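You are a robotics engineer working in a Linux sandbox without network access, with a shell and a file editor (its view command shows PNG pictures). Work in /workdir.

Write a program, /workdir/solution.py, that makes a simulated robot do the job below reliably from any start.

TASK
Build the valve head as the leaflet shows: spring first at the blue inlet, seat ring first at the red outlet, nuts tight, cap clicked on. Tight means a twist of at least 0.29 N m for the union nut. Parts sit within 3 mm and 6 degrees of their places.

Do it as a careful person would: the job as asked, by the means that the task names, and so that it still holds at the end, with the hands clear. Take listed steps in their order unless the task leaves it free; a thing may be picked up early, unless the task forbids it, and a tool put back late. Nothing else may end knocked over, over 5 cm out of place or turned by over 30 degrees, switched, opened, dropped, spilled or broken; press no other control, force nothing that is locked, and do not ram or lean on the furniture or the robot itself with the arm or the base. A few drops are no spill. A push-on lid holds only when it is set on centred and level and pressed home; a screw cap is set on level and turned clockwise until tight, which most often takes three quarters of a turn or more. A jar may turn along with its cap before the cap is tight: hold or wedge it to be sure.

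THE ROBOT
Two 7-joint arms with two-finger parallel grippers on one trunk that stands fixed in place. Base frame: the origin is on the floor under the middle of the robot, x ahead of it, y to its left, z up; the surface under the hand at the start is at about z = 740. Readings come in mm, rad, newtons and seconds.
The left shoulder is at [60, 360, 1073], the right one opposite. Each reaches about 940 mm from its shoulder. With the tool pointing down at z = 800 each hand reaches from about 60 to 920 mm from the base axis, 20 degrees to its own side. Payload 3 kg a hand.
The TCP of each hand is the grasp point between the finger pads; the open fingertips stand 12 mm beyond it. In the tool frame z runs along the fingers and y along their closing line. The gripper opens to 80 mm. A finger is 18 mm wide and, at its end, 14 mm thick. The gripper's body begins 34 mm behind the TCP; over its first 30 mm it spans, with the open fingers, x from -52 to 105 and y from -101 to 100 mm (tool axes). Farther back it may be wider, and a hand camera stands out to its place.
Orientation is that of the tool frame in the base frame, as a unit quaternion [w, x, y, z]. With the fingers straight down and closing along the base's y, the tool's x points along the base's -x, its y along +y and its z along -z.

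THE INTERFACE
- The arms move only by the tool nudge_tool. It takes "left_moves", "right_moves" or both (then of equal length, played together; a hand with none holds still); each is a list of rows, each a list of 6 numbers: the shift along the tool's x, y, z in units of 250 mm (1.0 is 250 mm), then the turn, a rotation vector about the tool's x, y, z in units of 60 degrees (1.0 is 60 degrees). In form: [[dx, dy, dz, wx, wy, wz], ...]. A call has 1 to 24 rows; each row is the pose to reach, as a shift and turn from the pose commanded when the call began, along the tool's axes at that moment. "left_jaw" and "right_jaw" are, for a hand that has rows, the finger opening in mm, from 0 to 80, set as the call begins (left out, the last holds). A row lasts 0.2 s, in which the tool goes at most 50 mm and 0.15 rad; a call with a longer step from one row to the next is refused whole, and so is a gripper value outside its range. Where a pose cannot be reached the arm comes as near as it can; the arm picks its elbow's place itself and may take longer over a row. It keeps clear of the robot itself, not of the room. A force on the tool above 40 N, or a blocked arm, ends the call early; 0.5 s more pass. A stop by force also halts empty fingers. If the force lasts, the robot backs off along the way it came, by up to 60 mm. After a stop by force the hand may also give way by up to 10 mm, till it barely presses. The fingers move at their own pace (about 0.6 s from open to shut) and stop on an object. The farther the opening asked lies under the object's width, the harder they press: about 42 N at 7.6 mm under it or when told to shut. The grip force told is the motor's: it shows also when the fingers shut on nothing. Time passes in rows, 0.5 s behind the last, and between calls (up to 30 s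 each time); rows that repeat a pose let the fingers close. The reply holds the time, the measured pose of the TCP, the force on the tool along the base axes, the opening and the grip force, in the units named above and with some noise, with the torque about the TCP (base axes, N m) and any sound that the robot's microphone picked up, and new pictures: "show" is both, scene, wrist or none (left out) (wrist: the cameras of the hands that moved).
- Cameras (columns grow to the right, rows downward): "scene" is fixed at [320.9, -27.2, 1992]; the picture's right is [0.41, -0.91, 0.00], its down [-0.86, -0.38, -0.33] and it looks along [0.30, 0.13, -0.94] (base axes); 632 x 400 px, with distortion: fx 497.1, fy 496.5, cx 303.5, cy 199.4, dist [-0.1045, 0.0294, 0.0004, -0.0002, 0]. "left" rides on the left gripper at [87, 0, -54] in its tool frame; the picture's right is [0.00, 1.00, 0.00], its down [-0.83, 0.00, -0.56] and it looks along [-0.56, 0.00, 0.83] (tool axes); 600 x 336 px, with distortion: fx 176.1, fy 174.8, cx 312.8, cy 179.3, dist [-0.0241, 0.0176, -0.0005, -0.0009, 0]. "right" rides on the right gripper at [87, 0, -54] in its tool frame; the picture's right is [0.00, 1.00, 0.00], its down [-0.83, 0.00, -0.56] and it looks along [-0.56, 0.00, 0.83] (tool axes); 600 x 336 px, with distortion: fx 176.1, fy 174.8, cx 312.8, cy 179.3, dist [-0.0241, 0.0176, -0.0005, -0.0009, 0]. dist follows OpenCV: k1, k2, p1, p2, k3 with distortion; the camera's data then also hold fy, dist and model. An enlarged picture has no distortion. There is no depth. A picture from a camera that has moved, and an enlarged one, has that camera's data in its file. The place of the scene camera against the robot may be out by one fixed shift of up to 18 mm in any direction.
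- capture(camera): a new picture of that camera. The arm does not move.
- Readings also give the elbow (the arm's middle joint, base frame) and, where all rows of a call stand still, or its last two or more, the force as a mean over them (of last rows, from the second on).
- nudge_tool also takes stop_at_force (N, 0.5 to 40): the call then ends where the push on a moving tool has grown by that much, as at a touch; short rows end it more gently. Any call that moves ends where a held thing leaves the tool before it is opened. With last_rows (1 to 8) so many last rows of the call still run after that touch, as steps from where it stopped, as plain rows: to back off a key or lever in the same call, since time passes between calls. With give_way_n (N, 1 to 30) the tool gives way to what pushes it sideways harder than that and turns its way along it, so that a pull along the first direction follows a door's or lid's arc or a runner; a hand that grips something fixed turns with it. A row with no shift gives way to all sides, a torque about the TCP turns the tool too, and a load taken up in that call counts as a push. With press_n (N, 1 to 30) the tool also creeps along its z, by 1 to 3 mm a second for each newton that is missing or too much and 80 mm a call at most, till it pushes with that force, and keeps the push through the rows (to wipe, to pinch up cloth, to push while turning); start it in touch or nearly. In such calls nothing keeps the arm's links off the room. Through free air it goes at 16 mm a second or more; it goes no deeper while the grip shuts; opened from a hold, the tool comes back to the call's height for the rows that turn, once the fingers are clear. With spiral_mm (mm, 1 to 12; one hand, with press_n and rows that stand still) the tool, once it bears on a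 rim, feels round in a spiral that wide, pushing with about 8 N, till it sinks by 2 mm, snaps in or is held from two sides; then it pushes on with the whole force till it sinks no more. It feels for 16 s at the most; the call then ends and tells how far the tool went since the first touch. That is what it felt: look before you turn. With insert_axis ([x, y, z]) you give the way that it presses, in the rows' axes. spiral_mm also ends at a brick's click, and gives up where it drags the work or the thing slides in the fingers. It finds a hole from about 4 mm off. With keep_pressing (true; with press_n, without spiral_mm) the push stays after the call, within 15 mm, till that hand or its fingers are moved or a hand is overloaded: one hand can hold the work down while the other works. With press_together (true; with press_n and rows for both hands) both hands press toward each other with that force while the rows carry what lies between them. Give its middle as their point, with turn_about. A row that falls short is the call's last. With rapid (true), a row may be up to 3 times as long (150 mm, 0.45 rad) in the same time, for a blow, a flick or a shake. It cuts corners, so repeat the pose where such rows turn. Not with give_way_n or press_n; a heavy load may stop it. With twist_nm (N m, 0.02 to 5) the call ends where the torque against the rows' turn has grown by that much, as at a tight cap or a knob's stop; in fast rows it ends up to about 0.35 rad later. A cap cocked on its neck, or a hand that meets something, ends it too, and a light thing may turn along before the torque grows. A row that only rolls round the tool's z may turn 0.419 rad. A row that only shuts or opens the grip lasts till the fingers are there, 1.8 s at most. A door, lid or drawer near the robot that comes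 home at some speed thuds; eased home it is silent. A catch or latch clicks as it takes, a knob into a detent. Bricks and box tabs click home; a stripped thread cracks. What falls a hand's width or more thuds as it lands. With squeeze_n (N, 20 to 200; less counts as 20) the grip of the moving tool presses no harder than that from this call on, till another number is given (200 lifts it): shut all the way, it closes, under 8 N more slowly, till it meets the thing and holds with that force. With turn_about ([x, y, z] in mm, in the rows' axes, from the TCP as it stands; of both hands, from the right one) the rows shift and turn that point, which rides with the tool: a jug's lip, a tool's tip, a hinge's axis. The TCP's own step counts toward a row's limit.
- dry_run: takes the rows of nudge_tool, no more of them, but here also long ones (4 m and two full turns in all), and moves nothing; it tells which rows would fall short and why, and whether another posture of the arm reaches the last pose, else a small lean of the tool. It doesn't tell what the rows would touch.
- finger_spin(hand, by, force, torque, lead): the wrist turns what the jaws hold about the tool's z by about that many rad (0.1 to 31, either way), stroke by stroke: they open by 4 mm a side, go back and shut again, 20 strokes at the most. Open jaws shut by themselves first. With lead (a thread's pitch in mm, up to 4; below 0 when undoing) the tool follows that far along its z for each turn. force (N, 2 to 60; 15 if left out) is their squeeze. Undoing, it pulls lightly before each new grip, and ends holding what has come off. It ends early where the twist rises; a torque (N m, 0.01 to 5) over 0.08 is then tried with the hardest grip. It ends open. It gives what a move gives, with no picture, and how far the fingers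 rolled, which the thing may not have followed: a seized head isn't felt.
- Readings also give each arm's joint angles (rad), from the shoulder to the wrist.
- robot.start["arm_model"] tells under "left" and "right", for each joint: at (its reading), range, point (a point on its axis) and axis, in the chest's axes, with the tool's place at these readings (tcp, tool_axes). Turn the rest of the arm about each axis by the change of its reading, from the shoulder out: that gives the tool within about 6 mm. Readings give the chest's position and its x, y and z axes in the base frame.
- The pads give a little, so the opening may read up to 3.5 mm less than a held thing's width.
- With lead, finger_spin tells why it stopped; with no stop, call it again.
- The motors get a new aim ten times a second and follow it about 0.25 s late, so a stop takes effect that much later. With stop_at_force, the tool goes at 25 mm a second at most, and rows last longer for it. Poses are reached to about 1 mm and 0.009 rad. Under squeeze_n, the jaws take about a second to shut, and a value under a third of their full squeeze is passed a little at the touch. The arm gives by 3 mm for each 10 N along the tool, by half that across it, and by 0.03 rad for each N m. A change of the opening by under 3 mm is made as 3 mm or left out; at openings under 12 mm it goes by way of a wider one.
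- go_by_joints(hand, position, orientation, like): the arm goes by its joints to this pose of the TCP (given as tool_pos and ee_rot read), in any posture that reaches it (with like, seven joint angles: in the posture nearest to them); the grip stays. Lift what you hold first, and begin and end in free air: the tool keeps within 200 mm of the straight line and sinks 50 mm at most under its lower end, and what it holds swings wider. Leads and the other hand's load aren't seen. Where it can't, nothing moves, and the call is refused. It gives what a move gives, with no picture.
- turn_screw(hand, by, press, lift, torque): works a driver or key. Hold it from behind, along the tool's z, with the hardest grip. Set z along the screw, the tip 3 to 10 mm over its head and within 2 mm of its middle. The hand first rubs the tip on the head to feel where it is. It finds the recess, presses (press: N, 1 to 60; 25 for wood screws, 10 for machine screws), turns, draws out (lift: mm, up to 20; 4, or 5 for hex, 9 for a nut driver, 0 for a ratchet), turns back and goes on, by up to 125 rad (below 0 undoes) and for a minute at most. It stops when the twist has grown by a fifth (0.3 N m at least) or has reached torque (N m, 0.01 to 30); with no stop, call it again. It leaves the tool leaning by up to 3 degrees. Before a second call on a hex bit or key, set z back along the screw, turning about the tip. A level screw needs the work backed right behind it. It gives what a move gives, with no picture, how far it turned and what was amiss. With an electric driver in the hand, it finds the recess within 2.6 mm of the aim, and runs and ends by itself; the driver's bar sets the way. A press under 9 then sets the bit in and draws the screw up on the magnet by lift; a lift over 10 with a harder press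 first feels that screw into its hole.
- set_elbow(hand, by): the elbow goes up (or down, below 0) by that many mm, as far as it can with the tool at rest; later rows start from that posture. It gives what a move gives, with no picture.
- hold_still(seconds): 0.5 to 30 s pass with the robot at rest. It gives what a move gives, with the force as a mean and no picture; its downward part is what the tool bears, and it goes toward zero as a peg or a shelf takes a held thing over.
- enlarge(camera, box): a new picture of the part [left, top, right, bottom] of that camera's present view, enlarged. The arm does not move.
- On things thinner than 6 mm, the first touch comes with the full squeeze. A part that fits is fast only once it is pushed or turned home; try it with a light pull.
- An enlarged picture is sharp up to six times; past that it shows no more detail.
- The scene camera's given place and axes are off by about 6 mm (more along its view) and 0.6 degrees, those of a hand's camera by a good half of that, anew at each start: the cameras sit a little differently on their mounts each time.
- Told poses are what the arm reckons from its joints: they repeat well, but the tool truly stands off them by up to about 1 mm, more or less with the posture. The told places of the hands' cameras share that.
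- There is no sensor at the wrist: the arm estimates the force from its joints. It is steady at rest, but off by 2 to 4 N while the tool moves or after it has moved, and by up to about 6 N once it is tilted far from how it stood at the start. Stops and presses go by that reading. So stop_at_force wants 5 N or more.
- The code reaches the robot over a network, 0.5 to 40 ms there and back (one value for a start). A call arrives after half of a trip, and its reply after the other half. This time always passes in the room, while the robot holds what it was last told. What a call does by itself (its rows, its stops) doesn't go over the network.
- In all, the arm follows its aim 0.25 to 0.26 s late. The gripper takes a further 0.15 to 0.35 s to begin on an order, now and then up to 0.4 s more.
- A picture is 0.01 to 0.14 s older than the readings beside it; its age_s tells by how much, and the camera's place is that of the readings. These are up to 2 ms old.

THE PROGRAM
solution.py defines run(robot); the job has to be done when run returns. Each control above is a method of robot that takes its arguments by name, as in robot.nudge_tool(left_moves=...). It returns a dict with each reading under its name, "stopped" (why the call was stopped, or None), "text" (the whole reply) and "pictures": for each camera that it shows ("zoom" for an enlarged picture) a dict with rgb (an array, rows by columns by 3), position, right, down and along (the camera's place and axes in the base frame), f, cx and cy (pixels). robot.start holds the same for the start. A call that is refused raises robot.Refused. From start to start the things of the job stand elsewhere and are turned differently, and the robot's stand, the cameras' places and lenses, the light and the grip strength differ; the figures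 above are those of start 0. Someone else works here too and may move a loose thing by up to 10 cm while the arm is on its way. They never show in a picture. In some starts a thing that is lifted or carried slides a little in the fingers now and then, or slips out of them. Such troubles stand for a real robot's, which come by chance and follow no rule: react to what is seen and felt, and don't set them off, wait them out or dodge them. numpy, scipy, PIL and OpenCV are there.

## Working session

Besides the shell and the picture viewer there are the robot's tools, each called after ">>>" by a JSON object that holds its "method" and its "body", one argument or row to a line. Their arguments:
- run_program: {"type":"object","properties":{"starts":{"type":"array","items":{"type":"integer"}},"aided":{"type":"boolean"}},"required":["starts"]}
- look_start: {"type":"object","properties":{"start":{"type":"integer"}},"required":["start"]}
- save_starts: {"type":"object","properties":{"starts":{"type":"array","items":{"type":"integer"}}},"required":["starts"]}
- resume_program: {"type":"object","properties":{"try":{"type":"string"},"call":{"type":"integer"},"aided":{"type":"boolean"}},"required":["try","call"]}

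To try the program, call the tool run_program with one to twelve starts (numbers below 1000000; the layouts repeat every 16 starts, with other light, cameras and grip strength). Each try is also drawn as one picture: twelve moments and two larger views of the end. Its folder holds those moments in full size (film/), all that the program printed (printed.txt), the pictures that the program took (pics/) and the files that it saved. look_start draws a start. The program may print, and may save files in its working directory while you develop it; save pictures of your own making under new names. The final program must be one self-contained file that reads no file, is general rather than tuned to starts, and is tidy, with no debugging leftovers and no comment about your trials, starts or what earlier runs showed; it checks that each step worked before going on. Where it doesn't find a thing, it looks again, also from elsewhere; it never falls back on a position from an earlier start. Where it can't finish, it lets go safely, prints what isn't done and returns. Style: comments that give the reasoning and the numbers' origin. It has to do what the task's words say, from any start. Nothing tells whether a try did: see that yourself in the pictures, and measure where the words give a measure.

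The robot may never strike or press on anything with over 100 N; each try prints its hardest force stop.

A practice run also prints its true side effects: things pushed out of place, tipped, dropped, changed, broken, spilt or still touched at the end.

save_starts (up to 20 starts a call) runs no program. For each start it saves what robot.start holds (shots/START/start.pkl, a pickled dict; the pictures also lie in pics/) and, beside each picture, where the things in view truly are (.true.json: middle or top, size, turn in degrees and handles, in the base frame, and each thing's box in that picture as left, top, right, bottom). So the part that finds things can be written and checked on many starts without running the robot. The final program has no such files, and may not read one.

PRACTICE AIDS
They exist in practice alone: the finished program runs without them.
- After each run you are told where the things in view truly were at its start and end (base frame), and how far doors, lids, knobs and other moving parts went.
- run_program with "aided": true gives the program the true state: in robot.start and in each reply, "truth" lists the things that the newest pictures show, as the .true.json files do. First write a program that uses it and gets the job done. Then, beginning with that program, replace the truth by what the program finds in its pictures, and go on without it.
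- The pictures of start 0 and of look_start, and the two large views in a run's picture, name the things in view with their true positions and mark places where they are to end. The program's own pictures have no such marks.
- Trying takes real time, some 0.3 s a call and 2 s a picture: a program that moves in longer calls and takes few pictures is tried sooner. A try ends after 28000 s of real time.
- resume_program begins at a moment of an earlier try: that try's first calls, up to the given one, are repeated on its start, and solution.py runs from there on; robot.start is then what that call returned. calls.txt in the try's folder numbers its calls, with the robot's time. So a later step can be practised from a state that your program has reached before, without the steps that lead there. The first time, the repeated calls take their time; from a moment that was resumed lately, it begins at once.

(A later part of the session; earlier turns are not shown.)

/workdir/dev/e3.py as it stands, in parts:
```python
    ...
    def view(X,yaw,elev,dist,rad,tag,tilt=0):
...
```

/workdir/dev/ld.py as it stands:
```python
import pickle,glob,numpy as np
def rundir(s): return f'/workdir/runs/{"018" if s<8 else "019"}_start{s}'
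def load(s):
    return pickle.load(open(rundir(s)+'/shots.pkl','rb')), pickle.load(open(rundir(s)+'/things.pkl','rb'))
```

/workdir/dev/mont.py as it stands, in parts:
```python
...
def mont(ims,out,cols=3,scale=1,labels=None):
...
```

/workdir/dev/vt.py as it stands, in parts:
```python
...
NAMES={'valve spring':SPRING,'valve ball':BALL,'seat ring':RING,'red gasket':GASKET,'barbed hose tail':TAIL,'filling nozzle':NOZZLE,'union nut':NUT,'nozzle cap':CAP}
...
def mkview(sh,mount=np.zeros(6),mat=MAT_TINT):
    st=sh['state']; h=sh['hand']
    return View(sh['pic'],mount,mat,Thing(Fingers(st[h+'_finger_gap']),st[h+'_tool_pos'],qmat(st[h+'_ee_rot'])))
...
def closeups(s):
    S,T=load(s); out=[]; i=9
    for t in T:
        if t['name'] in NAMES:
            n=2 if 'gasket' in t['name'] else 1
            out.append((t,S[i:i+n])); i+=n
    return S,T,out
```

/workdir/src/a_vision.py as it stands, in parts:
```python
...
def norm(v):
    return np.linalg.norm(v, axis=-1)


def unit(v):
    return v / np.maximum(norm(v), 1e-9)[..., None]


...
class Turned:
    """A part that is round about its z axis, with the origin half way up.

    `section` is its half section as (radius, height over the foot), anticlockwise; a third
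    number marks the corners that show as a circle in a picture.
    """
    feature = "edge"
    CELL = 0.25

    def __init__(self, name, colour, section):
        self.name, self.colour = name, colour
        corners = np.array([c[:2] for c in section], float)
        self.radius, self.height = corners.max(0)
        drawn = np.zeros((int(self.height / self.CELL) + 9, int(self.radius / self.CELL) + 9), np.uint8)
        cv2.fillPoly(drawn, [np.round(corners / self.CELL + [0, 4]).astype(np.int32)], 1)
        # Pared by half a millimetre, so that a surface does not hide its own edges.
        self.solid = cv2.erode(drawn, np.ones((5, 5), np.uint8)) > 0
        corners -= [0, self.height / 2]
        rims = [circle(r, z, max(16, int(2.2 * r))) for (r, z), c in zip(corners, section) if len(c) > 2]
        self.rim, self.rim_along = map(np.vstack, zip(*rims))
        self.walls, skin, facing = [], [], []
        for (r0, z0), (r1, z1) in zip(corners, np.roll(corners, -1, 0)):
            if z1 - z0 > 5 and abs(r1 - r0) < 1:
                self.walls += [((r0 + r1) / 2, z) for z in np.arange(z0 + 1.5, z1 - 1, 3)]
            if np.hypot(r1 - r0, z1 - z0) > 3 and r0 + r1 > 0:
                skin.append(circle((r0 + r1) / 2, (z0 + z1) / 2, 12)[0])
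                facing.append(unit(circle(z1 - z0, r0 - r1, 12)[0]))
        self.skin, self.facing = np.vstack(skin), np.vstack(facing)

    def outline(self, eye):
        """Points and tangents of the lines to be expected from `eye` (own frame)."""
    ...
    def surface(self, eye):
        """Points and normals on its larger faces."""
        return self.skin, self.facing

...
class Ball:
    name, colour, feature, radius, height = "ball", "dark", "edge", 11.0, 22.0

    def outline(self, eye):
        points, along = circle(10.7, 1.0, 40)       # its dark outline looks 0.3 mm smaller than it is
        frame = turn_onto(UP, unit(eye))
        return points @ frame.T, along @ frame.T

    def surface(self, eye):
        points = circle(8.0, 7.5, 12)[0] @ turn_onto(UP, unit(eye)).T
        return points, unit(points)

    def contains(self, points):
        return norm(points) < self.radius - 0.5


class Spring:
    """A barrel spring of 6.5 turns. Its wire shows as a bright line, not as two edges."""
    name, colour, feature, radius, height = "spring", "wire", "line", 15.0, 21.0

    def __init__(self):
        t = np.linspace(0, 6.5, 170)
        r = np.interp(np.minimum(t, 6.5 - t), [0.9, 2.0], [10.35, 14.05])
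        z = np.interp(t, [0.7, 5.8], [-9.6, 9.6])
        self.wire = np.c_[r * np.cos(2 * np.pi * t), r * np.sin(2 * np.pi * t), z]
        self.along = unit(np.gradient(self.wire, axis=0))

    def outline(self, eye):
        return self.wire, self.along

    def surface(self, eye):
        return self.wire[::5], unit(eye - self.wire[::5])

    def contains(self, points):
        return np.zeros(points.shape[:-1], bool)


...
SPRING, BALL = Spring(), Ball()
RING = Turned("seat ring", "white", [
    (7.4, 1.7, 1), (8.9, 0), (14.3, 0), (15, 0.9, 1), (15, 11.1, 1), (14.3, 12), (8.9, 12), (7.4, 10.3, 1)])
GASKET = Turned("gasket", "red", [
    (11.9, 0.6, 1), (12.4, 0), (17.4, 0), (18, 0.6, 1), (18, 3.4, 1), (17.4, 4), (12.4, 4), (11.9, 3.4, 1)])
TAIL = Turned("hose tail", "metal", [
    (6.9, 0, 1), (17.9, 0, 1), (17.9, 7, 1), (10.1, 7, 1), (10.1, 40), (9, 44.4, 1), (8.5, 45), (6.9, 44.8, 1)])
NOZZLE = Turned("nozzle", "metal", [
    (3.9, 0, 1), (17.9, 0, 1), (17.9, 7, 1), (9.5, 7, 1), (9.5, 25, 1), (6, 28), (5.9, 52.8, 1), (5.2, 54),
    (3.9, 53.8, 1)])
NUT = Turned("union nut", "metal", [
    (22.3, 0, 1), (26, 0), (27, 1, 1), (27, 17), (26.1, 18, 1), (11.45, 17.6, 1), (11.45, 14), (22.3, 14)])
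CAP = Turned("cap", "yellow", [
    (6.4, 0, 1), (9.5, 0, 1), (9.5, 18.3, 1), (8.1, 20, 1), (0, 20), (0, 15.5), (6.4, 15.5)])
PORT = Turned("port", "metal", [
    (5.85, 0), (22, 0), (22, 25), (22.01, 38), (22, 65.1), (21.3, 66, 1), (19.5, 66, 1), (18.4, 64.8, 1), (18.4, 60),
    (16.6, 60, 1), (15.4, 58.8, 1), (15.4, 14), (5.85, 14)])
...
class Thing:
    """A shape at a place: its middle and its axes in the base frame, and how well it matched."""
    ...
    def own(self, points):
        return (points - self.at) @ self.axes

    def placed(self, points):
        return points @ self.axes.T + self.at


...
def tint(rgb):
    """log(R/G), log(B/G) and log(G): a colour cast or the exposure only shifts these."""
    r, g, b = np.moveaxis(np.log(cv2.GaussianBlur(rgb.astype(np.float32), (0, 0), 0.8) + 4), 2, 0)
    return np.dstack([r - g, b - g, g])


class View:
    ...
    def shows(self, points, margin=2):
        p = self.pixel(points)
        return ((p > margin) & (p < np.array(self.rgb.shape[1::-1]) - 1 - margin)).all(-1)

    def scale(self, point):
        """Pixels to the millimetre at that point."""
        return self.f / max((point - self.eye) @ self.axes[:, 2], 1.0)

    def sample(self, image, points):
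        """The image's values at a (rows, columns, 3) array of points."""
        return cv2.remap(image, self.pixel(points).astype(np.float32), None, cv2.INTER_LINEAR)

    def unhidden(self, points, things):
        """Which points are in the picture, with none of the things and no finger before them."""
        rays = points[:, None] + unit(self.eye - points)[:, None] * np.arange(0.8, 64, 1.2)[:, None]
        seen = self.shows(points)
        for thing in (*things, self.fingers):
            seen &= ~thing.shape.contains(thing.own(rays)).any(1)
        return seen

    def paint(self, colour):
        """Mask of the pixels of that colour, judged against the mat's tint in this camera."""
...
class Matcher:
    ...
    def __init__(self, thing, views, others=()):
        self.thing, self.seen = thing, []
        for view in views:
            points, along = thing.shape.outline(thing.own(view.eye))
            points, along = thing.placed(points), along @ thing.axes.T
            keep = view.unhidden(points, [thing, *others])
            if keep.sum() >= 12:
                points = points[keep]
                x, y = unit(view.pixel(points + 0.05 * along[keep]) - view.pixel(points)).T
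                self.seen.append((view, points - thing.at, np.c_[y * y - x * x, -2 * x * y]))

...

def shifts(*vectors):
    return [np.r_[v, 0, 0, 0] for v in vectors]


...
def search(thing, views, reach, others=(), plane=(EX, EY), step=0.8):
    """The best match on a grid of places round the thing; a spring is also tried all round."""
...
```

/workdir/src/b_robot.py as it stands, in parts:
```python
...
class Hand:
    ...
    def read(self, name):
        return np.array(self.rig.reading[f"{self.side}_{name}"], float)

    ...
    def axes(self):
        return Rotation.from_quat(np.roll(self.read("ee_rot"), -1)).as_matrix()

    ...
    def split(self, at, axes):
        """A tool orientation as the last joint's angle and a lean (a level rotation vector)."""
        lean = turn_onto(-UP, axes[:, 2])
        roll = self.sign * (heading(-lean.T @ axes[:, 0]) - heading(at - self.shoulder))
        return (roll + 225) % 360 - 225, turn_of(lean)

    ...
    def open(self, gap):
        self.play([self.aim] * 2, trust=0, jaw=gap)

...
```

View /workdir/pics/m1.png

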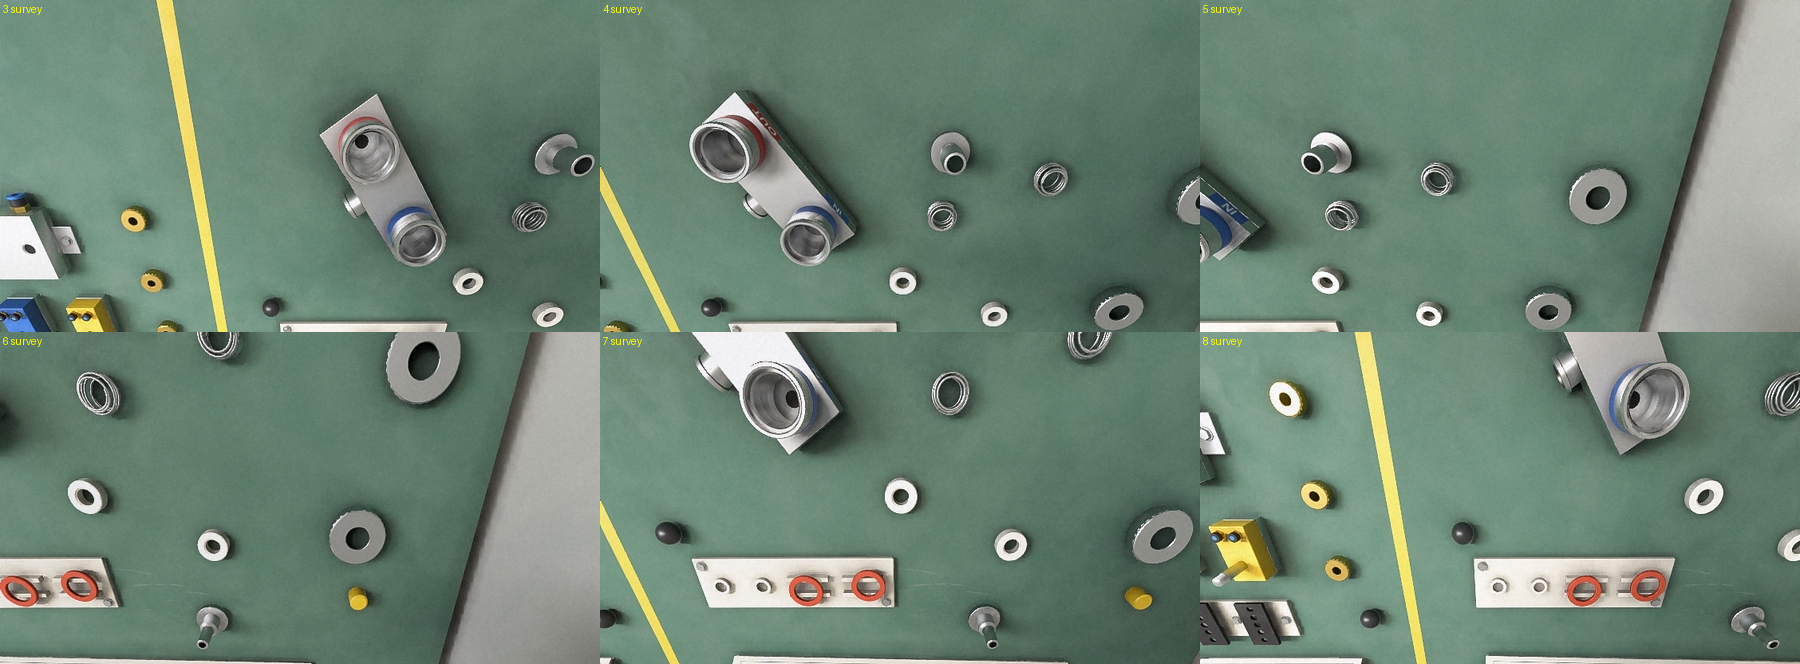

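```bash
cd /workdir; python - <<'E'
import re
s=open('src/a_vision.py').read()
s=s.replace('''    number marks the corners that show as a circle in a picture.
    """''','''    number marks the corners that show as a circle in a picture. `face` is the radius and
    height at which its colour shows from above.
    """''')
s=s.replace('''    def __init__(self, name, colour, section):
        self.name, self.colour = name, colour
''','''    def __init__(self, name, colour, face, section):
        self.name, self.colour, self.face = name, colour, face
''')
s=s.replace('''name, colour, feature, radius, height = "ball", "dark", "edge", 11.0, 22.0''','''name, colour, face, feature, radius, height = "ball", "dark", (7, 11), "edge", 11.0, 22.0''')
s=s.replace('''name, colour, feature, radius, height = "spring", "wire", "line", 15.0, 21.0''','''name, colour, face, feature, radius, height = "spring", "wire", (12, 11), "line", 15.0, 21.0''')
s=s.replace('''"seat ring", "white", [''','''"seat ring", "white", (11.5, 12), [''')
s=s.replace('''"gasket", "red", [''','''"gasket", "red", (15, 4), [''')
s=s.replace('''"hose tail", "metal", [''','''"hose tail", "metal", (14, 7), [''')
s=s.replace('''"nozzle", "metal", [''','''"nozzle", "metal", (14, 7), [''')
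s=s.replace('''"union nut", "metal", [''','''"union nut", "metal", (19, 18), [''')
s=s.replace('''"cap", "yellow", [''','''"cap", "yellow", (6, 20), [''')
s=s.replace('''"port", "metal", [''','''"port", "metal", (22, 32), [''')
open('src/a_vision.py','w').write(s)
E
cat > src/c_bench.py <<'E'


# ---------------------------------------------------------------- the bench

def disc(cells):
    return cv2.getStructuringElement(cv2.MORPH_ELLIPSE, (2 * cells + 1,) * 2)


def opened(mask, cells):
    """The mask without its parts that are narrower than so many cells."""
    return cv2.morphologyEx(mask.astype(np.uint8), cv2.MORPH_OPEN, np.ones((cells, cells))) > 0


class Bench:
    """What is known of the bench: its height, its free mat, and the things on it."""
    CORNER, CELL, SIZE = np.array([200.0, -700.0]), 2.0, (500, 700)

    def __init__(self):
        self.top = 740.0        # as told, till a fingertip has measured it
        self.loose = []
        self.stacks = {}        # by colour: the port, then what has been fitted to it
        self.places = np.dstack(np.meshgrid(*map(np.arange, self.SIZE), indexing="ij")) * self.CELL + self.CORNER
        self.mat, self.seen = np.zeros(self.SIZE, bool), np.zeros(self.SIZE, bool)
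        self.tall, self.clutter = np.zeros(self.SIZE), np.zeros(self.SIZE, bool)

    @property
    def fitted(self):
        return [thing for stack in self.stacks.values() for thing in stack]

    def cell(self, points):
        index = np.round((points[..., :2] - self.CORNER) / self.CELL).astype(int)
        return tuple(np.moveaxis(index.clip(0, np.array(self.SIZE) - 1), -1, 0))

    def from_above(self, view, colour, height):
        """The view's mask of that colour, laid on the cells at that height over the bench."""
        return view.sample(view.paint(colour), np.dstack([self.places, np.full(self.SIZE, self.top + height)]))

    def find(self, shape, views, lift=0.0, colour=None):
        """Things of that shape with their foot `lift` over the bench, the best match first.

        Places where the colour lies in a ring of the right size are tried against the outline
        in each of the two nearest views alone, so that no calibration is needed.
        """
        radius, height = shape.face
        ring = np.abs(np.hypot(*np.indices((31, 31)) - 15) * self.CELL - radius) < 2.5
        share = np.max([cv2.filter2D(self.from_above(view, colour or shape.colour, lift + height), -1,
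                                     ring / ring.sum()) for view in views], axis=0)
        share = cv2.GaussianBlur(share * ~(self.tall > 0), (0, 0), 1.0)
        found = []
        while share.max() > 0.2 and len(found) < 25:
            place = self.places.reshape(-1, 2)[share.argmax()]
            share[norm(self.places - place) < max(radius, 11) + 6] = 0
            guess = Thing(shape, [*place, self.top + lift + shape.height / 2])
            near = sorted((view for view in views if view.shows(guess.at, shape.radius * view.scale(guess.at))),
                          key=lambda view: norm(view.eye - guess.at))[:2]
            matches = [search(guess, [view], 7, self.fitted, step=1.0) for view in near] or [guess]
            best = max(matches, key=lambda thing: thing.score)
            found.append(best)
        return sorted(found, key=lambda thing: -thing.score)
E
cat > dev/t4.py <<'E'
from vt import *
import collections
res=collections.defaultdict(lambda:([],[]))
for s in eval(sys.argv[1]):
    S,T,C=closeups(s); V=[mkview(x) for x in S[:9]]
    mat=np.median([np.median(tint(v.rgb)[...,:2].reshape(-1,2),0) for v in V],0)
    for v in V: v.mat=mat
    b=Bench(); t0=time.time()
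    free=opened(sum(b.from_above(v,'mat',0) for v in V)>0.6,3); b.tall=1.0*opened(~free,45)
    out=[]
    for col in('blue','red'):
        f=b.find(PORT,V,0,col); out.append(f'{col} '+str([(t.at[:2].round().tolist(),round(t.score,2)) for t in f[:2]]))
        b.stacks[col]=f[:1]
    print(s,*out,round(norm(b.stacks['red'][0].at-b.stacks['blue'][0].at),1))
    for n,shp in NAMES.items():
        tr=[np.array(t['centre']) for t in T if t['name']==n]
        f=b.find(shp,V,12 if shp is GASKET else 0)
        hit=[max([t.score for t in f if norm((t.at-p)[:2])<14] or [0]) for p in tr]
        fl=[t for t in f if min(norm((t.at-p)[:2]) for p in tr)>14]
        res[n][0].extend((round(h,2),s) for h in hit)
        for t in fl[:2]:
            near=min(T,key=lambda q:norm((t.at-q['centre'])[:2])); d=norm((t.at-near['centre'])[:2])
            res[n][1].append((round(t.score,2),s,near['name'].split()[-1] if d<25 or ('body' in near['name'] and d<90) else t.at[:2].round().tolist()))
    print('   t',round(time.time()-t0,1))
for n,(h,f) in res.items(): print(n,'\n  true',sorted(h)[:6],'med',np.median([x[0] for x in h]),'\n  false',sorted(f,key=lambda x:-x[0])[:6])
E
cd dev; time python t4.py "range(16)"
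```

```text
0 blue [([625.0, -56.0], 0.66)] red [([647.0, 34.0], 0.67), ([809.0, 29.0], 0.1)] 92.6
   t 5.7
1 blue [([669.0, -320.0], 0.29), ([695.0, -336.0], 0.11)] red [([509.0, -24.0], 0.69), ([715.0, -15.0], 0.39)] 336.5
   t 6.2
2 blue [([588.0, 99.0], 0.7), ([688.0, -330.0], 0.27)] red [([548.0, 20.0], 0.74), ([720.0, 41.0], 0.34)] 88.5
   t 5.7
3 blue [([636.0, 29.0], 0.72), ([750.0, -290.0], 0.2)] red [([647.0, 121.0], 0.64), ([765.0, 171.0], 0.33)] 92.7
   t 5.8
4 blue [([681.0, -330.0], 0.25), ([719.0, -329.0], 0.12)] red [([514.0, -41.0], 0.7), ([723.0, -12.0], 0.33)] 333.8
   t 5.7
5 blue [([516.0, -38.0], 0.63), ([718.0, -340.0], 0.19)] red [([607.0, -34.0], 0.6), ([709.0, 57.0], 0.31)] 91.1
   t 5.8
6 blue [([671.0, -321.0], 0.25), ([711.0, -332.0], 0.13)] red [([441.0, 124.0], 0.71), ([716.0, 59.0], 0.35)] 500.9
   t 6.0
7 blue [([521.0, 164.0], 0.62), ([673.0, -275.0], 0.17)] red [([610.0, 140.0], 0.71), ([719.0, 175.0], 0.38)] 92.2
   t 6.0
8 blue [([596.0, -47.0], 0.74), ([570.0, -23.0], 0.12)] red [([684.0, -65.0], 0.71), ([806.0, 49.0], 0.08)] 89.8
   t 5.6
9 blue [([569.0, 191.0], 0.73), ([660.0, -243.0], 0.21)] red [([481.0, 160.0], 0.77), ([721.0, 211.0], 0.41)] 93.3
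   t 6.3
10 blue [([623.0, 73.0], 0.68), ([607.0, 104.0], 0.16)] red [([546.0, 22.0], 0.76), ([763.0, 98.0], 0.4)] 92.4
   t 5.8
11 blue [([533.0, -78.0], 0.7), ([721.0, -330.0], 0.25)] red [([503.0, 8.0], 0.63), ([721.0, 116.0], 0.32)] 91.1
   t 5.7
12 blue [([609.0, -20.0], 0.69), ([666.0, -313.0], 0.34)] red [([617.0, -110.0], 0.68), ([719.0, 125.0], 0.35)] 90.4
   t 5.8
13 blue [([656.0, 86.0], 0.7), ([647.0, 125.0], 0.07)] red [([652.0, -3.0], 0.72), ([807.0, 94.0], 0.27)] 89.1
   t 5.6
14 blue [([640.0, 174.0], 0.57), ([757.0, -295.0], 0.19)] red [([663.0, 83.0], 0.58), ([823.0, 87.0], 0.14)] 93.9
   t 5.6
15 blue [([608.0, 125.0], 0.66), ([754.0, -283.0], 0.25)] red [([528.0, 77.0], 0.63), ([759.0, 158.0], 0.27)] 93.3
   t 5.7
valve spring 
  true [(0, 0), (0, 0), (0, 1), (0, 1), (0, 2), (0, 2)] med 0.0 
  false [(0.86, 8, 'body'), (0.84, 4, 'body'), (0.8, 1, 'body'), (0.64, 13, 'body'), (0.62, 15, 'body'), (0.6, 9, 'body')]
valve ball 
  true [(0.62, 15), (0.7, 10), (0.72, 11), (0.73, 1), (0.73, 15), (0.74, 10)] med 0.79 
  false [(0.81, 12, 'spring'), (0.78, 8, 'spring'), (0.78, 10, 'body'), (0.78, 10, 'spring'), (0.77, 8, 'nut'), (0.75, 6, 'spring')]
seat ring 
  true [(0.71, 14), (0.72, 4), (0.72, 15), (0.73, 8), (0.73, 15), (0.76, 2)] med 0.79 
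  false [(0.7, 10, 'body'), (0.59, 8, 'body'), (0.53, 8, 'body'), (0.48, 13, 'body'), (0.43, 5, 'body'), (0.33, 7, [741.0, 57.0])]
red gasket 
  true [(0.62, 8), (0.63, 5), (0.64, 4), (0.65, 11), (0.67, 15), (0.68, 15)] med 0.745 
  false [(0.71, 15, 'body'), (0.66, 8, 'body'), (0.61, 1, 'body'), (0.61, 3, 'body'), (0.6, 12, 'body'), (0.59, 14, [665.0, 75.0])]
barbed hose tail 
  true [(0, 0), (0, 1), (0, 2), (0, 3), (0, 5), (0, 6)] med 0.0 
  false [(0.69, 12, 'body'), (0.58, 11, 'nozzle'), (0.57, 13, 'body'), (0.55, 8, 'body'), (0.54, 0, 'body'), (0.54, 10, 'body')]
filling nozzle 
  true [(0, 2), (0, 7), (0, 9), (0, 10), (0, 14), (0, 15)] med 0.605 
  false [(0.63, 12, 'body'), (0.59, 0, 'body'), (0.55, 10, 'body'), (0.52, 13, 'body'), (0.5, 2, 'body'), (0.45, 5, 'body')]
union nut 
  true [(0.59, 14), (0.59, 14), (0.64, 0), (0.64, 5), (0.64, 7), (0.65, 5)] med 0.71 
  false [(0.75, 8, [717.0, -71.0]), (0.7, 10, 'body'), (0.69, 4, 'body'), (0.68, 7, 'body'), (0.67, 14, 'body'), (0.65, 12, 'body')]
nozzle cap 
  true [(0.69, 1), (0.71, 4), (0.73, 5), (0.73, 15), (0.74, 10), (0.75, 9)] med 0.76 
  false [(0.41, 2, 'nut'), (0.39, 4, 'nut'), (0.38, 7, 'nut'), (0.37, 2, 'nut'), (0.37, 3, 'nut'), (0.37, 13, 'nut')]
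real	1m34.062s
user	1m32.558s
sys	0m2.993s
```

```bash
cd /workdir/dev; cat > t5.py <<'E'
from vt import *
ims=[]
for s in (1,6,12):
    S,T,C=closeups(s); V=[mkview(x) for x in S[:9]]
    mat=np.median([np.median(tint(v.rgb)[...,:2].reshape(-1,2),0) for v in V],0)
    for v in V: v.mat=mat
    for k in (4,7):
        v=V[k]; ims.append(v.rgb)
        im=np.zeros_like(v.rgb)
        for c,rgb in dict(mat=(0,70,0),wire=(90,90,160),metal=(150,150,150),white=(255,255,255),dark=(160,0,160),red=(255,0,0),yellow=(255,255,0),blue=(0,120,255)).items(): im[v.paint(c)>0]=rgb
        ims.append(im)
mont(ims,'/workdir/pics/m.png',4,0.8)
E
python t5.py
```

```text
(no output)
```

View /workdir/pics/m.png

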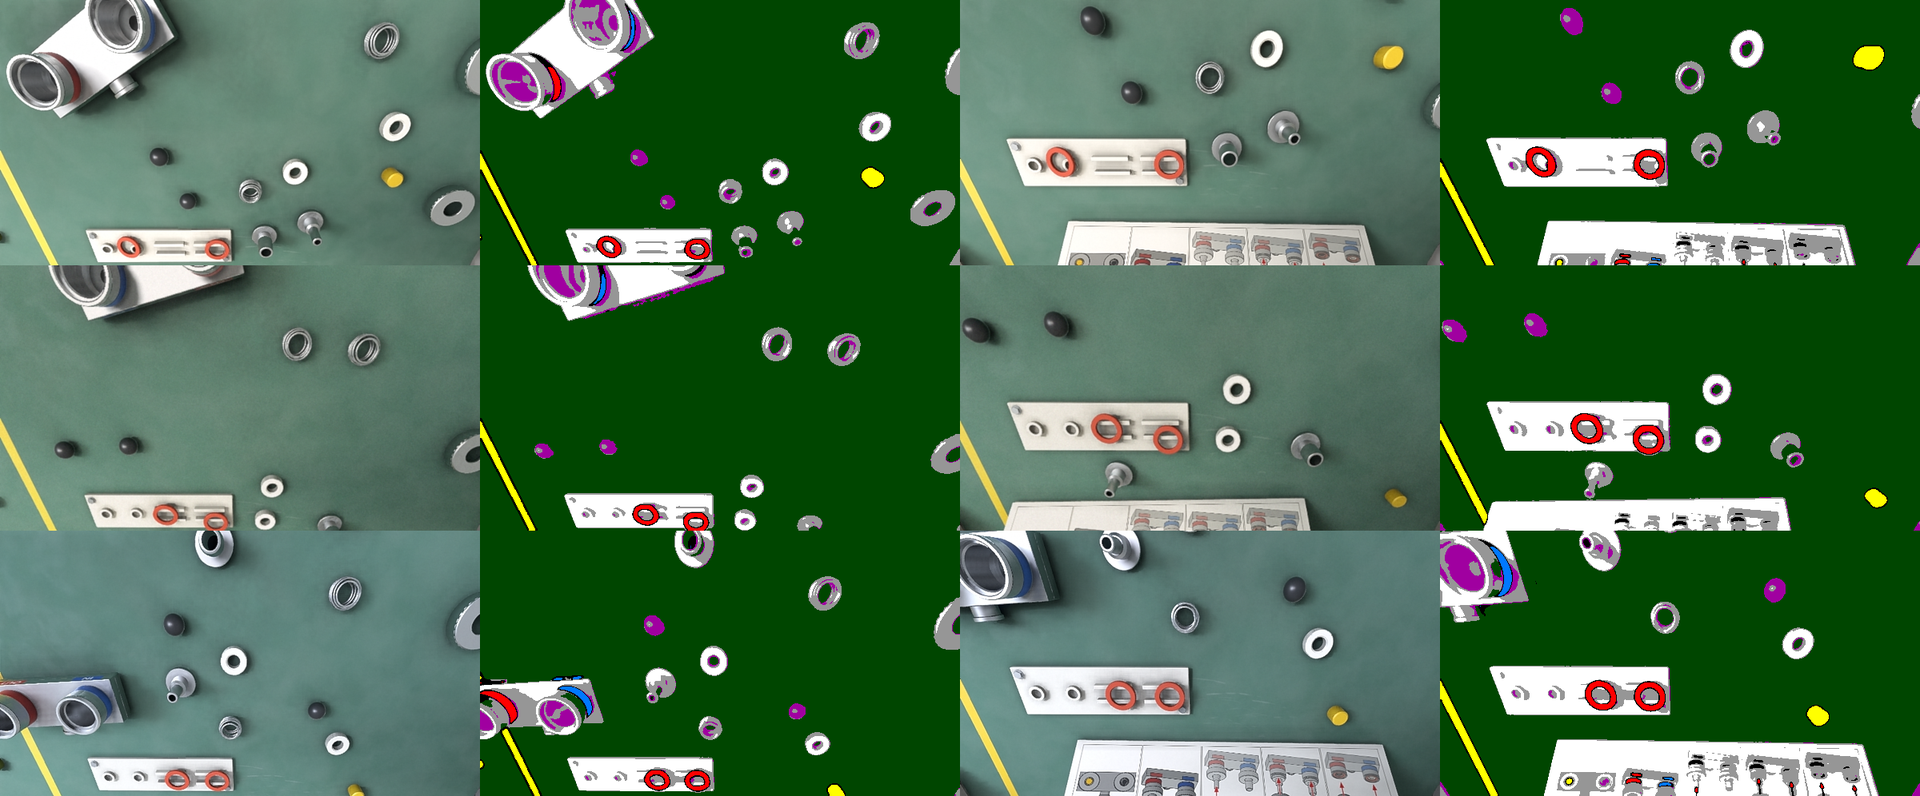

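```bash
cd /workdir; python - <<'E'
s=open('src/c_bench.py').read()
i=s.index('    def find(')
s=s[:i]+'''    def find(self, shape, views, lift=0.0, colour=None):
        """Things of that shape with their foot `lift` over the bench, the best match first.

        Places where the colour lies in a ring of the right size, and not round about it, are
        tried against the outline in the two nearest views, each alone: that needs no calibration.
        """
        radius, height = shape.face
        rings = [np.abs(np.hypot(*np.indices((41, 41)) - 20) * self.CELL - r) < 2.5 for r in (radius, shape.radius + 8)]
        kernel = rings[0] / rings[0].sum() - rings[1] / rings[1].sum()
        share = np.max([cv2.filter2D(self.from_above(view, colour or shape.colour, lift + height), -1, kernel)
                        for view in views], axis=0) * (self.tall == 0)
        if shape is not PORT:
            share *= self.body(4) <= self.top + lift
        found = []
        while share.max() > 0.06 and len(found) < 12:
            place = self.places.reshape(-1, 2)[share.argmax()]
            share[norm(self.places - place) < shape.radius + 6] = 0
            guess = Thing(shape, [*place, self.top + lift + shape.height / 2])
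            near = sorted((view for view in views if view.shows(guess.at, shape.radius * view.scale(guess.at))),
                          key=lambda view: norm(view.eye - guess.at))
            matches = [guess]
            for view in near[:2]:
                matches.append(search(guess, [view], 8, self.fitted, step=1.0))
                matches[-1].colour = colour_share(matches[-1], view, self.fitted)
            found.append(max(matches, key=lambda thing: thing.score))
        return sorted(found, key=lambda thing: -thing.score)

    def body(self, margin=0):
        """Height map of the body: a block 148 by 54 by 26 mm with a stub of 14 mm at one side."""
        heights = np.full(self.SIZE, self.top)
        if self.stacks:
            blue, red = (stack[0].at[:2] for stack in self.stacks.values())
            along = unit(red - blue)
            u, v = np.abs(np.moveaxis((self.places - (blue + red) / 2) @ np.c_[along, [-along[1], along[0]]], 2, 0)) - margin
            heights[(u < 74) & (v < 27) | (u < 13) & (v < 41)] += 26
        return heights
'''
open('src/c_bench.py','w').write(s)
s=open('src/a_vision.py').read()
s=s.replace('''def shifts(*vectors):''','''def colour_share(thing, view, others=()):
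    """The share of the thing's visible faces that has its colour."""
    points, facing = thing.shape.surface(thing.own(view.eye))
    points, facing = thing.placed(points), facing @ thing.axes.T
    keep = view.unhidden(points, [thing, *others]) & ((unit(view.eye - points) * facing).sum(1) > 0.3)
    if thing.shape.colour == "metal" and thing.tilt < 30:
        keep &= facing[:, 2] > 0.8      # polished sides mirror the mat
    return float(view.sample(view.paint(thing.shape.colour), points[keep][None]).mean()) if keep.any() else 0.0


def shifts(*vectors):''')
s=s.replace('''        self.thing, self.seen = thing, []
        for view in views:
            points, along = thing.shape.outline(thing.own(view.eye))
            points, along = thing.placed(points), along @ thing.axes.T
            keep = view.unhidden(points, [thing, *others])
''','''        self.thing, self.seen = thing, []
        for view in views:
            points, along = thing.shape.outline(thing.own(view.eye))
            points, along = thing.placed(points), along @ thing.axes.T
            keep = view.unhidden(points, [thing, *others])
''')
open('src/a_vision.py','w').write(s)
s=open('dev/t4.py').read()
s=s.replace("b.stacks[col]=f[:1]","st[col]=f[:1]").replace("    out=[]","    out=[]; st={}").replace("    print(s,*out","    b.stacks=st; print(s,*out")
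s=s.replace("max([t.score for t in f if norm((t.at-p)[:2])<14] or [0])","max([(round(t.score,2),round(getattr(t,'colour',0),2)) for t in f if norm((t.at-p)[:2])<14] or [(0,0)])").replace("(round(h,2),s) for h in hit","(*h,s) for h in hit")
s=s.replace("(round(t.score,2),s,near","(round(t.score,2),round(getattr(t,'colour',0),2),s,near").replace("fl[:2]","fl[:3]")
s=s.replace("'med',np.median([x[0] for x in h])","'med',np.median([x[0] for x in h]),'col',sorted(x[1] for x in h)[:4]").replace("[:6])\n","[:6],'\\n  false*',sorted(f,key=lambda x:-x[0]*x[1])[:5])\n").replace("    print('   t',round(time.time()-t0,1))\n","")
open('dev/t4.py','w').write(s)
E
cd dev; time python t4.py "range(16)"
```

```text
0 blue [([625.0, -56.0], 0.66), ([824.0, -327.0], 0.19)] red [([647.0, 34.0], 0.67), ([804.0, 114.0], 0.34)] 92.6
1 blue [([467.0, 58.0], 0.66), ([672.0, -321.0], 0.24)] red [([509.0, -24.0], 0.69), ([715.0, -15.0], 0.39)] 92.1
2 blue [([588.0, 99.0], 0.7), ([722.0, -336.0], 0.33)] red [([548.0, 20.0], 0.74), ([719.0, 95.0], 0.41)] 88.5
3 blue [([636.0, 29.0], 0.72), ([730.0, -277.0], 0.26)] red [([647.0, 121.0], 0.64), ([762.0, 172.0], 0.39)] 92.7
4 blue [([456.0, 29.0], 0.7), ([681.0, -330.0], 0.26)] red [([514.0, -41.0], 0.7), ([723.0, 89.0], 0.44)] 90.9
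5 blue [([516.0, -38.0], 0.63), ([488.0, -35.0], 0.21)] red [([606.0, -34.0], 0.64), ([712.0, 58.0], 0.33)] 90.1
6 blue [([462.0, 34.0], 0.69), ([714.0, -328.0], 0.23)] red [([441.0, 124.0], 0.71), ([716.0, 59.0], 0.35)] 92.4
7 blue [([521.0, 164.0], 0.62), ([515.0, 138.0], 0.23)] red [([610.0, 140.0], 0.71), ([720.0, 89.0], 0.42)] 92.2
8 blue [([596.0, -47.0], 0.74), ([583.0, -22.0], 0.26)] red [([684.0, -65.0], 0.71), ([660.0, -58.0], 0.18)] 89.8
9 blue [([569.0, 191.0], 0.73), ([564.0, 234.0], 0.19)] red [([481.0, 160.0], 0.77), ([721.0, 211.0], 0.41)] 93.3
10 blue [([623.0, 73.0], 0.68), ([605.0, 104.0], 0.19)] red [([546.0, 22.0], 0.76), ([761.0, 121.0], 0.27)] 92.4
11 blue [([533.0, -78.0], 0.7), ([722.0, -330.0], 0.3)] red [([503.0, 8.0], 0.63), ([720.0, 88.0], 0.41)] 91.1
12 blue [([609.0, -20.0], 0.69), ([665.0, -313.0], 0.34)] red [([617.0, -110.0], 0.68), ([719.0, 125.0], 0.35)] 90.4
13 blue [([656.0, 86.0], 0.7), ([826.0, -328.0], 0.23)] red [([652.0, -3.0], 0.72), ([802.0, 42.0], 0.34)] 89.1
14 blue [([640.0, 174.0], 0.57), ([779.0, -295.0], 0.21)] red [([662.0, 86.0], 0.61), ([802.0, 129.0], 0.32)] 90.7
15 blue [([608.0, 125.0], 0.65), ([725.0, -282.0], 0.19)] red [([528.0, 77.0], 0.63), ([758.0, 159.0], 0.3)] 93.3
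valve spring 
  true [(0.56, 0.99, 4), (0.56, 1.0, 14), (0.56, 1.0, 15), (0.57, 0.97, 8), (0.57, 1.0, 14), (0.59, 0.98, 11)] med 0.63 col [0.96, 0.97, 0.97, 0.97] 
  false [(0.6, 1.0, 1, 'ring'), (0.58, 1.0, 6, 'ring'), (0.57, 1.0, 15, 'ring'), (0.56, 1.0, 2, 'ring'), (0.56, 1.0, 3, 'ring'), (0.56, 1.0, 7, 'ring')] 
  false* [(0.6, 1.0, 1, 'ring'), (0.58, 1.0, 6, 'ring'), (0.57, 1.0, 15, 'ring'), (0.56, 1.0, 2, 'ring'), (0.56, 1.0, 3, 'ring')]
valve ball 
  true [(0.62, 0.98, 15), (0.7, 0.74, 10), (0.72, 0.82, 11), (0.73, 0.87, 15), (0.73, 0.89, 1), (0.74, 0.74, 10)] med 0.79 col [0.74, 0.74, 0.82, 0.83] 
  false [(0.81, 0.12, 12, 'spring'), (0.78, 0.15, 8, 'spring'), (0.78, 0.27, 10, 'spring'), (0.78, 0.29, 13, 'spring'), (0.77, 0.4, 5, 'spring'), (0.77, 0.0, 8, 'nut')] 
  false* [(0.72, 1.0, 11, 'nut'), (0.44, 1.0, 6, [764.0, -321.0]), (0.36, 1.0, 9, [766.0, -330.0]), (0.36, 1.0, 15, [853.0, -321.0]), (0.36, 0.99, 3, [850.0, -332.0])]
seat ring 
  true [(0.71, 0.6, 14), (0.72, 0.86, 4), (0.72, 0.86, 15), (0.73, 0.61, 8), (0.73, 0.73, 15), (0.76, 0.6, 13)] med 0.79 col [0.6, 0.6, 0.6, 0.6] 
  false [(0.44, 0.17, 11, 'nozzle'), (0.43, 0.19, 7, 'nozzle'), (0.37, 0.08, 8, 'nozzle'), (0.34, 0.21, 12, 'nozzle'), (0.33, 0.91, 7, [740.0, 12.0]), (0.32, 0.7, 14, [815.0, -9.0])] 
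  false* [(0.33, 0.91, 7, [740.0, 12.0]), (0.24, 0.96, 8, [838.0, -42.0]), (0.32, 0.7, 14, [815.0, -9.0]), (0.24, 0.91, 13, [841.0, -45.0]), (0.26, 0.83, 2, [715.0, -53.0])]
red gasket 
  true [(0.62, 1.0, 8), (0.63, 1.0, 5), (0.64, 0.98, 4), (0.65, 1.0, 11), (0.67, 1.0, 15), (0.68, 1.0, 15)] med 0.745 col [0.98, 0.98, 0.98, 0.98] 
  false [(0.27, 0.0, 14, 'body'), (0.22, 0.0, 8, [840.0, 9.0]), (0.22, 0.0, 8, [809.0, 68.0]), (0.22, 1.0, 9, [706.0, -349.0]), (0.18, 0.0, 5, [739.0, 4.0]), (0.18, 0.0, 8, [838.0, 70.0])] 
  false* [(0.22, 1.0, 9, [706.0, -349.0]), (0.15, 0.36, 3, [608.0, -329.0]), (0.18, 0.25, 15, [767.0, 185.0]), (0.14, 0.25, 5, [742.0, 69.0]), (0.18, 0.19, 12, [719.0, 96.0])]
barbed hose tail 
  true [(0.64, 1.0, 4), (0.65, 0.97, 14), (0.67, 1.0, 0), (0.68, 1.0, 3), (0.68, 1.0, 6), (0.68, 1.0, 15)] med 0.72 col [0.89, 0.97, 1.0, 1.0] 
  false [(0.58, 1.0, 11, 'nozzle'), (0.53, 0.65, 5, 'spring'), (0.51, 1.0, 7, 'nozzle'), (0.49, 1.0, 2, 'nozzle'), (0.48, 0.99, 1, 'spring'), (0.47, 1.0, 1, 'nozzle')] 
  false* [(0.58, 1.0, 11, 'nozzle'), (0.51, 1.0, 7, 'nozzle'), (0.49, 1.0, 2, 'nozzle'), (0.48, 0.99, 1, 'spring'), (0.47, 1.0, 1, 'nozzle')]
filling nozzle 
  true [(0, 0, 14), (0.0, 0, 15), (0.6, 1.0, 0), (0.6, 1.0, 12), (0.61, 1.0, 8), (0.61, 1.0, 13)] med 0.62 col [0, 0, 1.0, 1.0] 
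  false [(0.57, 0.88, 10, 'tail'), (0.55, 1.0, 1, 'tail'), (0.55, 1.0, 7, 'tail'), (0.55, 0.98, 9, 'tail'), (0.54, 1.0, 2, 'tail'), (0.54, 1.0, 15, 'tail')] 
  false* [(0.55, 1.0, 1, 'tail'), (0.55, 1.0, 7, 'tail'), (0.54, 1.0, 2, 'tail'), (0.54, 1.0, 15, 'tail'), (0.55, 0.98, 9, 'tail')]
union nut 
  true [(0.59, 1.0, 14), (0.59, 1.0, 14), (0.63, 1.0, 0), (0.64, 1.0, 5), (0.65, 1.0, 5), (0.65, 1.0, 7)] med 0.71 col [1.0, 1.0, 1.0, 1.0] 
  false [(0.71, 1.0, 0, 'body'), (0.65, 0.0, 11, [567.0, -88.0]), (0.28, 0.58, 2, 'gasket'), (0.28, 1.0, 14, [832.0, 8.0]), (0.27, 1.0, 3, [783.0, 6.0]), (0.27, 0.71, 5, 'gasket')] 
  false* [(0.71, 1.0, 0, 'body'), (0.28, 1.0, 14, [832.0, 8.0]), (0.27, 1.0, 3, [783.0, 6.0]), (0.27, 1.0, 7, [734.0, 11.0]), (0.26, 1.0, 0, [836.0, -38.0])]
nozzle cap 
  true [(0.69, 1.0, 1), (0.7, 1.0, 4), (0.73, 1.0, 5), (0.73, 1.0, 15), (0.74, 1.0, 10), (0.75, 1.0, 9)] med 0.76 col [0.99, 1.0, 1.0, 1.0] 
  false [(0.43, 0.65, 8, [814.0, -204.0]), (0.43, 0.54, 9, 'nut'), (0.42, 0.68, 2, 'nut'), (0.41, 0.58, 2, 'nut'), (0.41, 0.5, 4, 'nut'), (0.41, 0.54, 13, 'nut')] 
  false* [(0.35, 1.0, 15, 'nut'), (0.37, 0.86, 15, [731.0, -249.0]), (0.36, 0.87, 3, [726.0, -257.0]), (0.38, 0.79, 3, 'nut'), (0.37, 0.81, 14, [814.0, -163.0])]
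real	1m18.696s
user	1m17.264s
sys	0m2.728s
```

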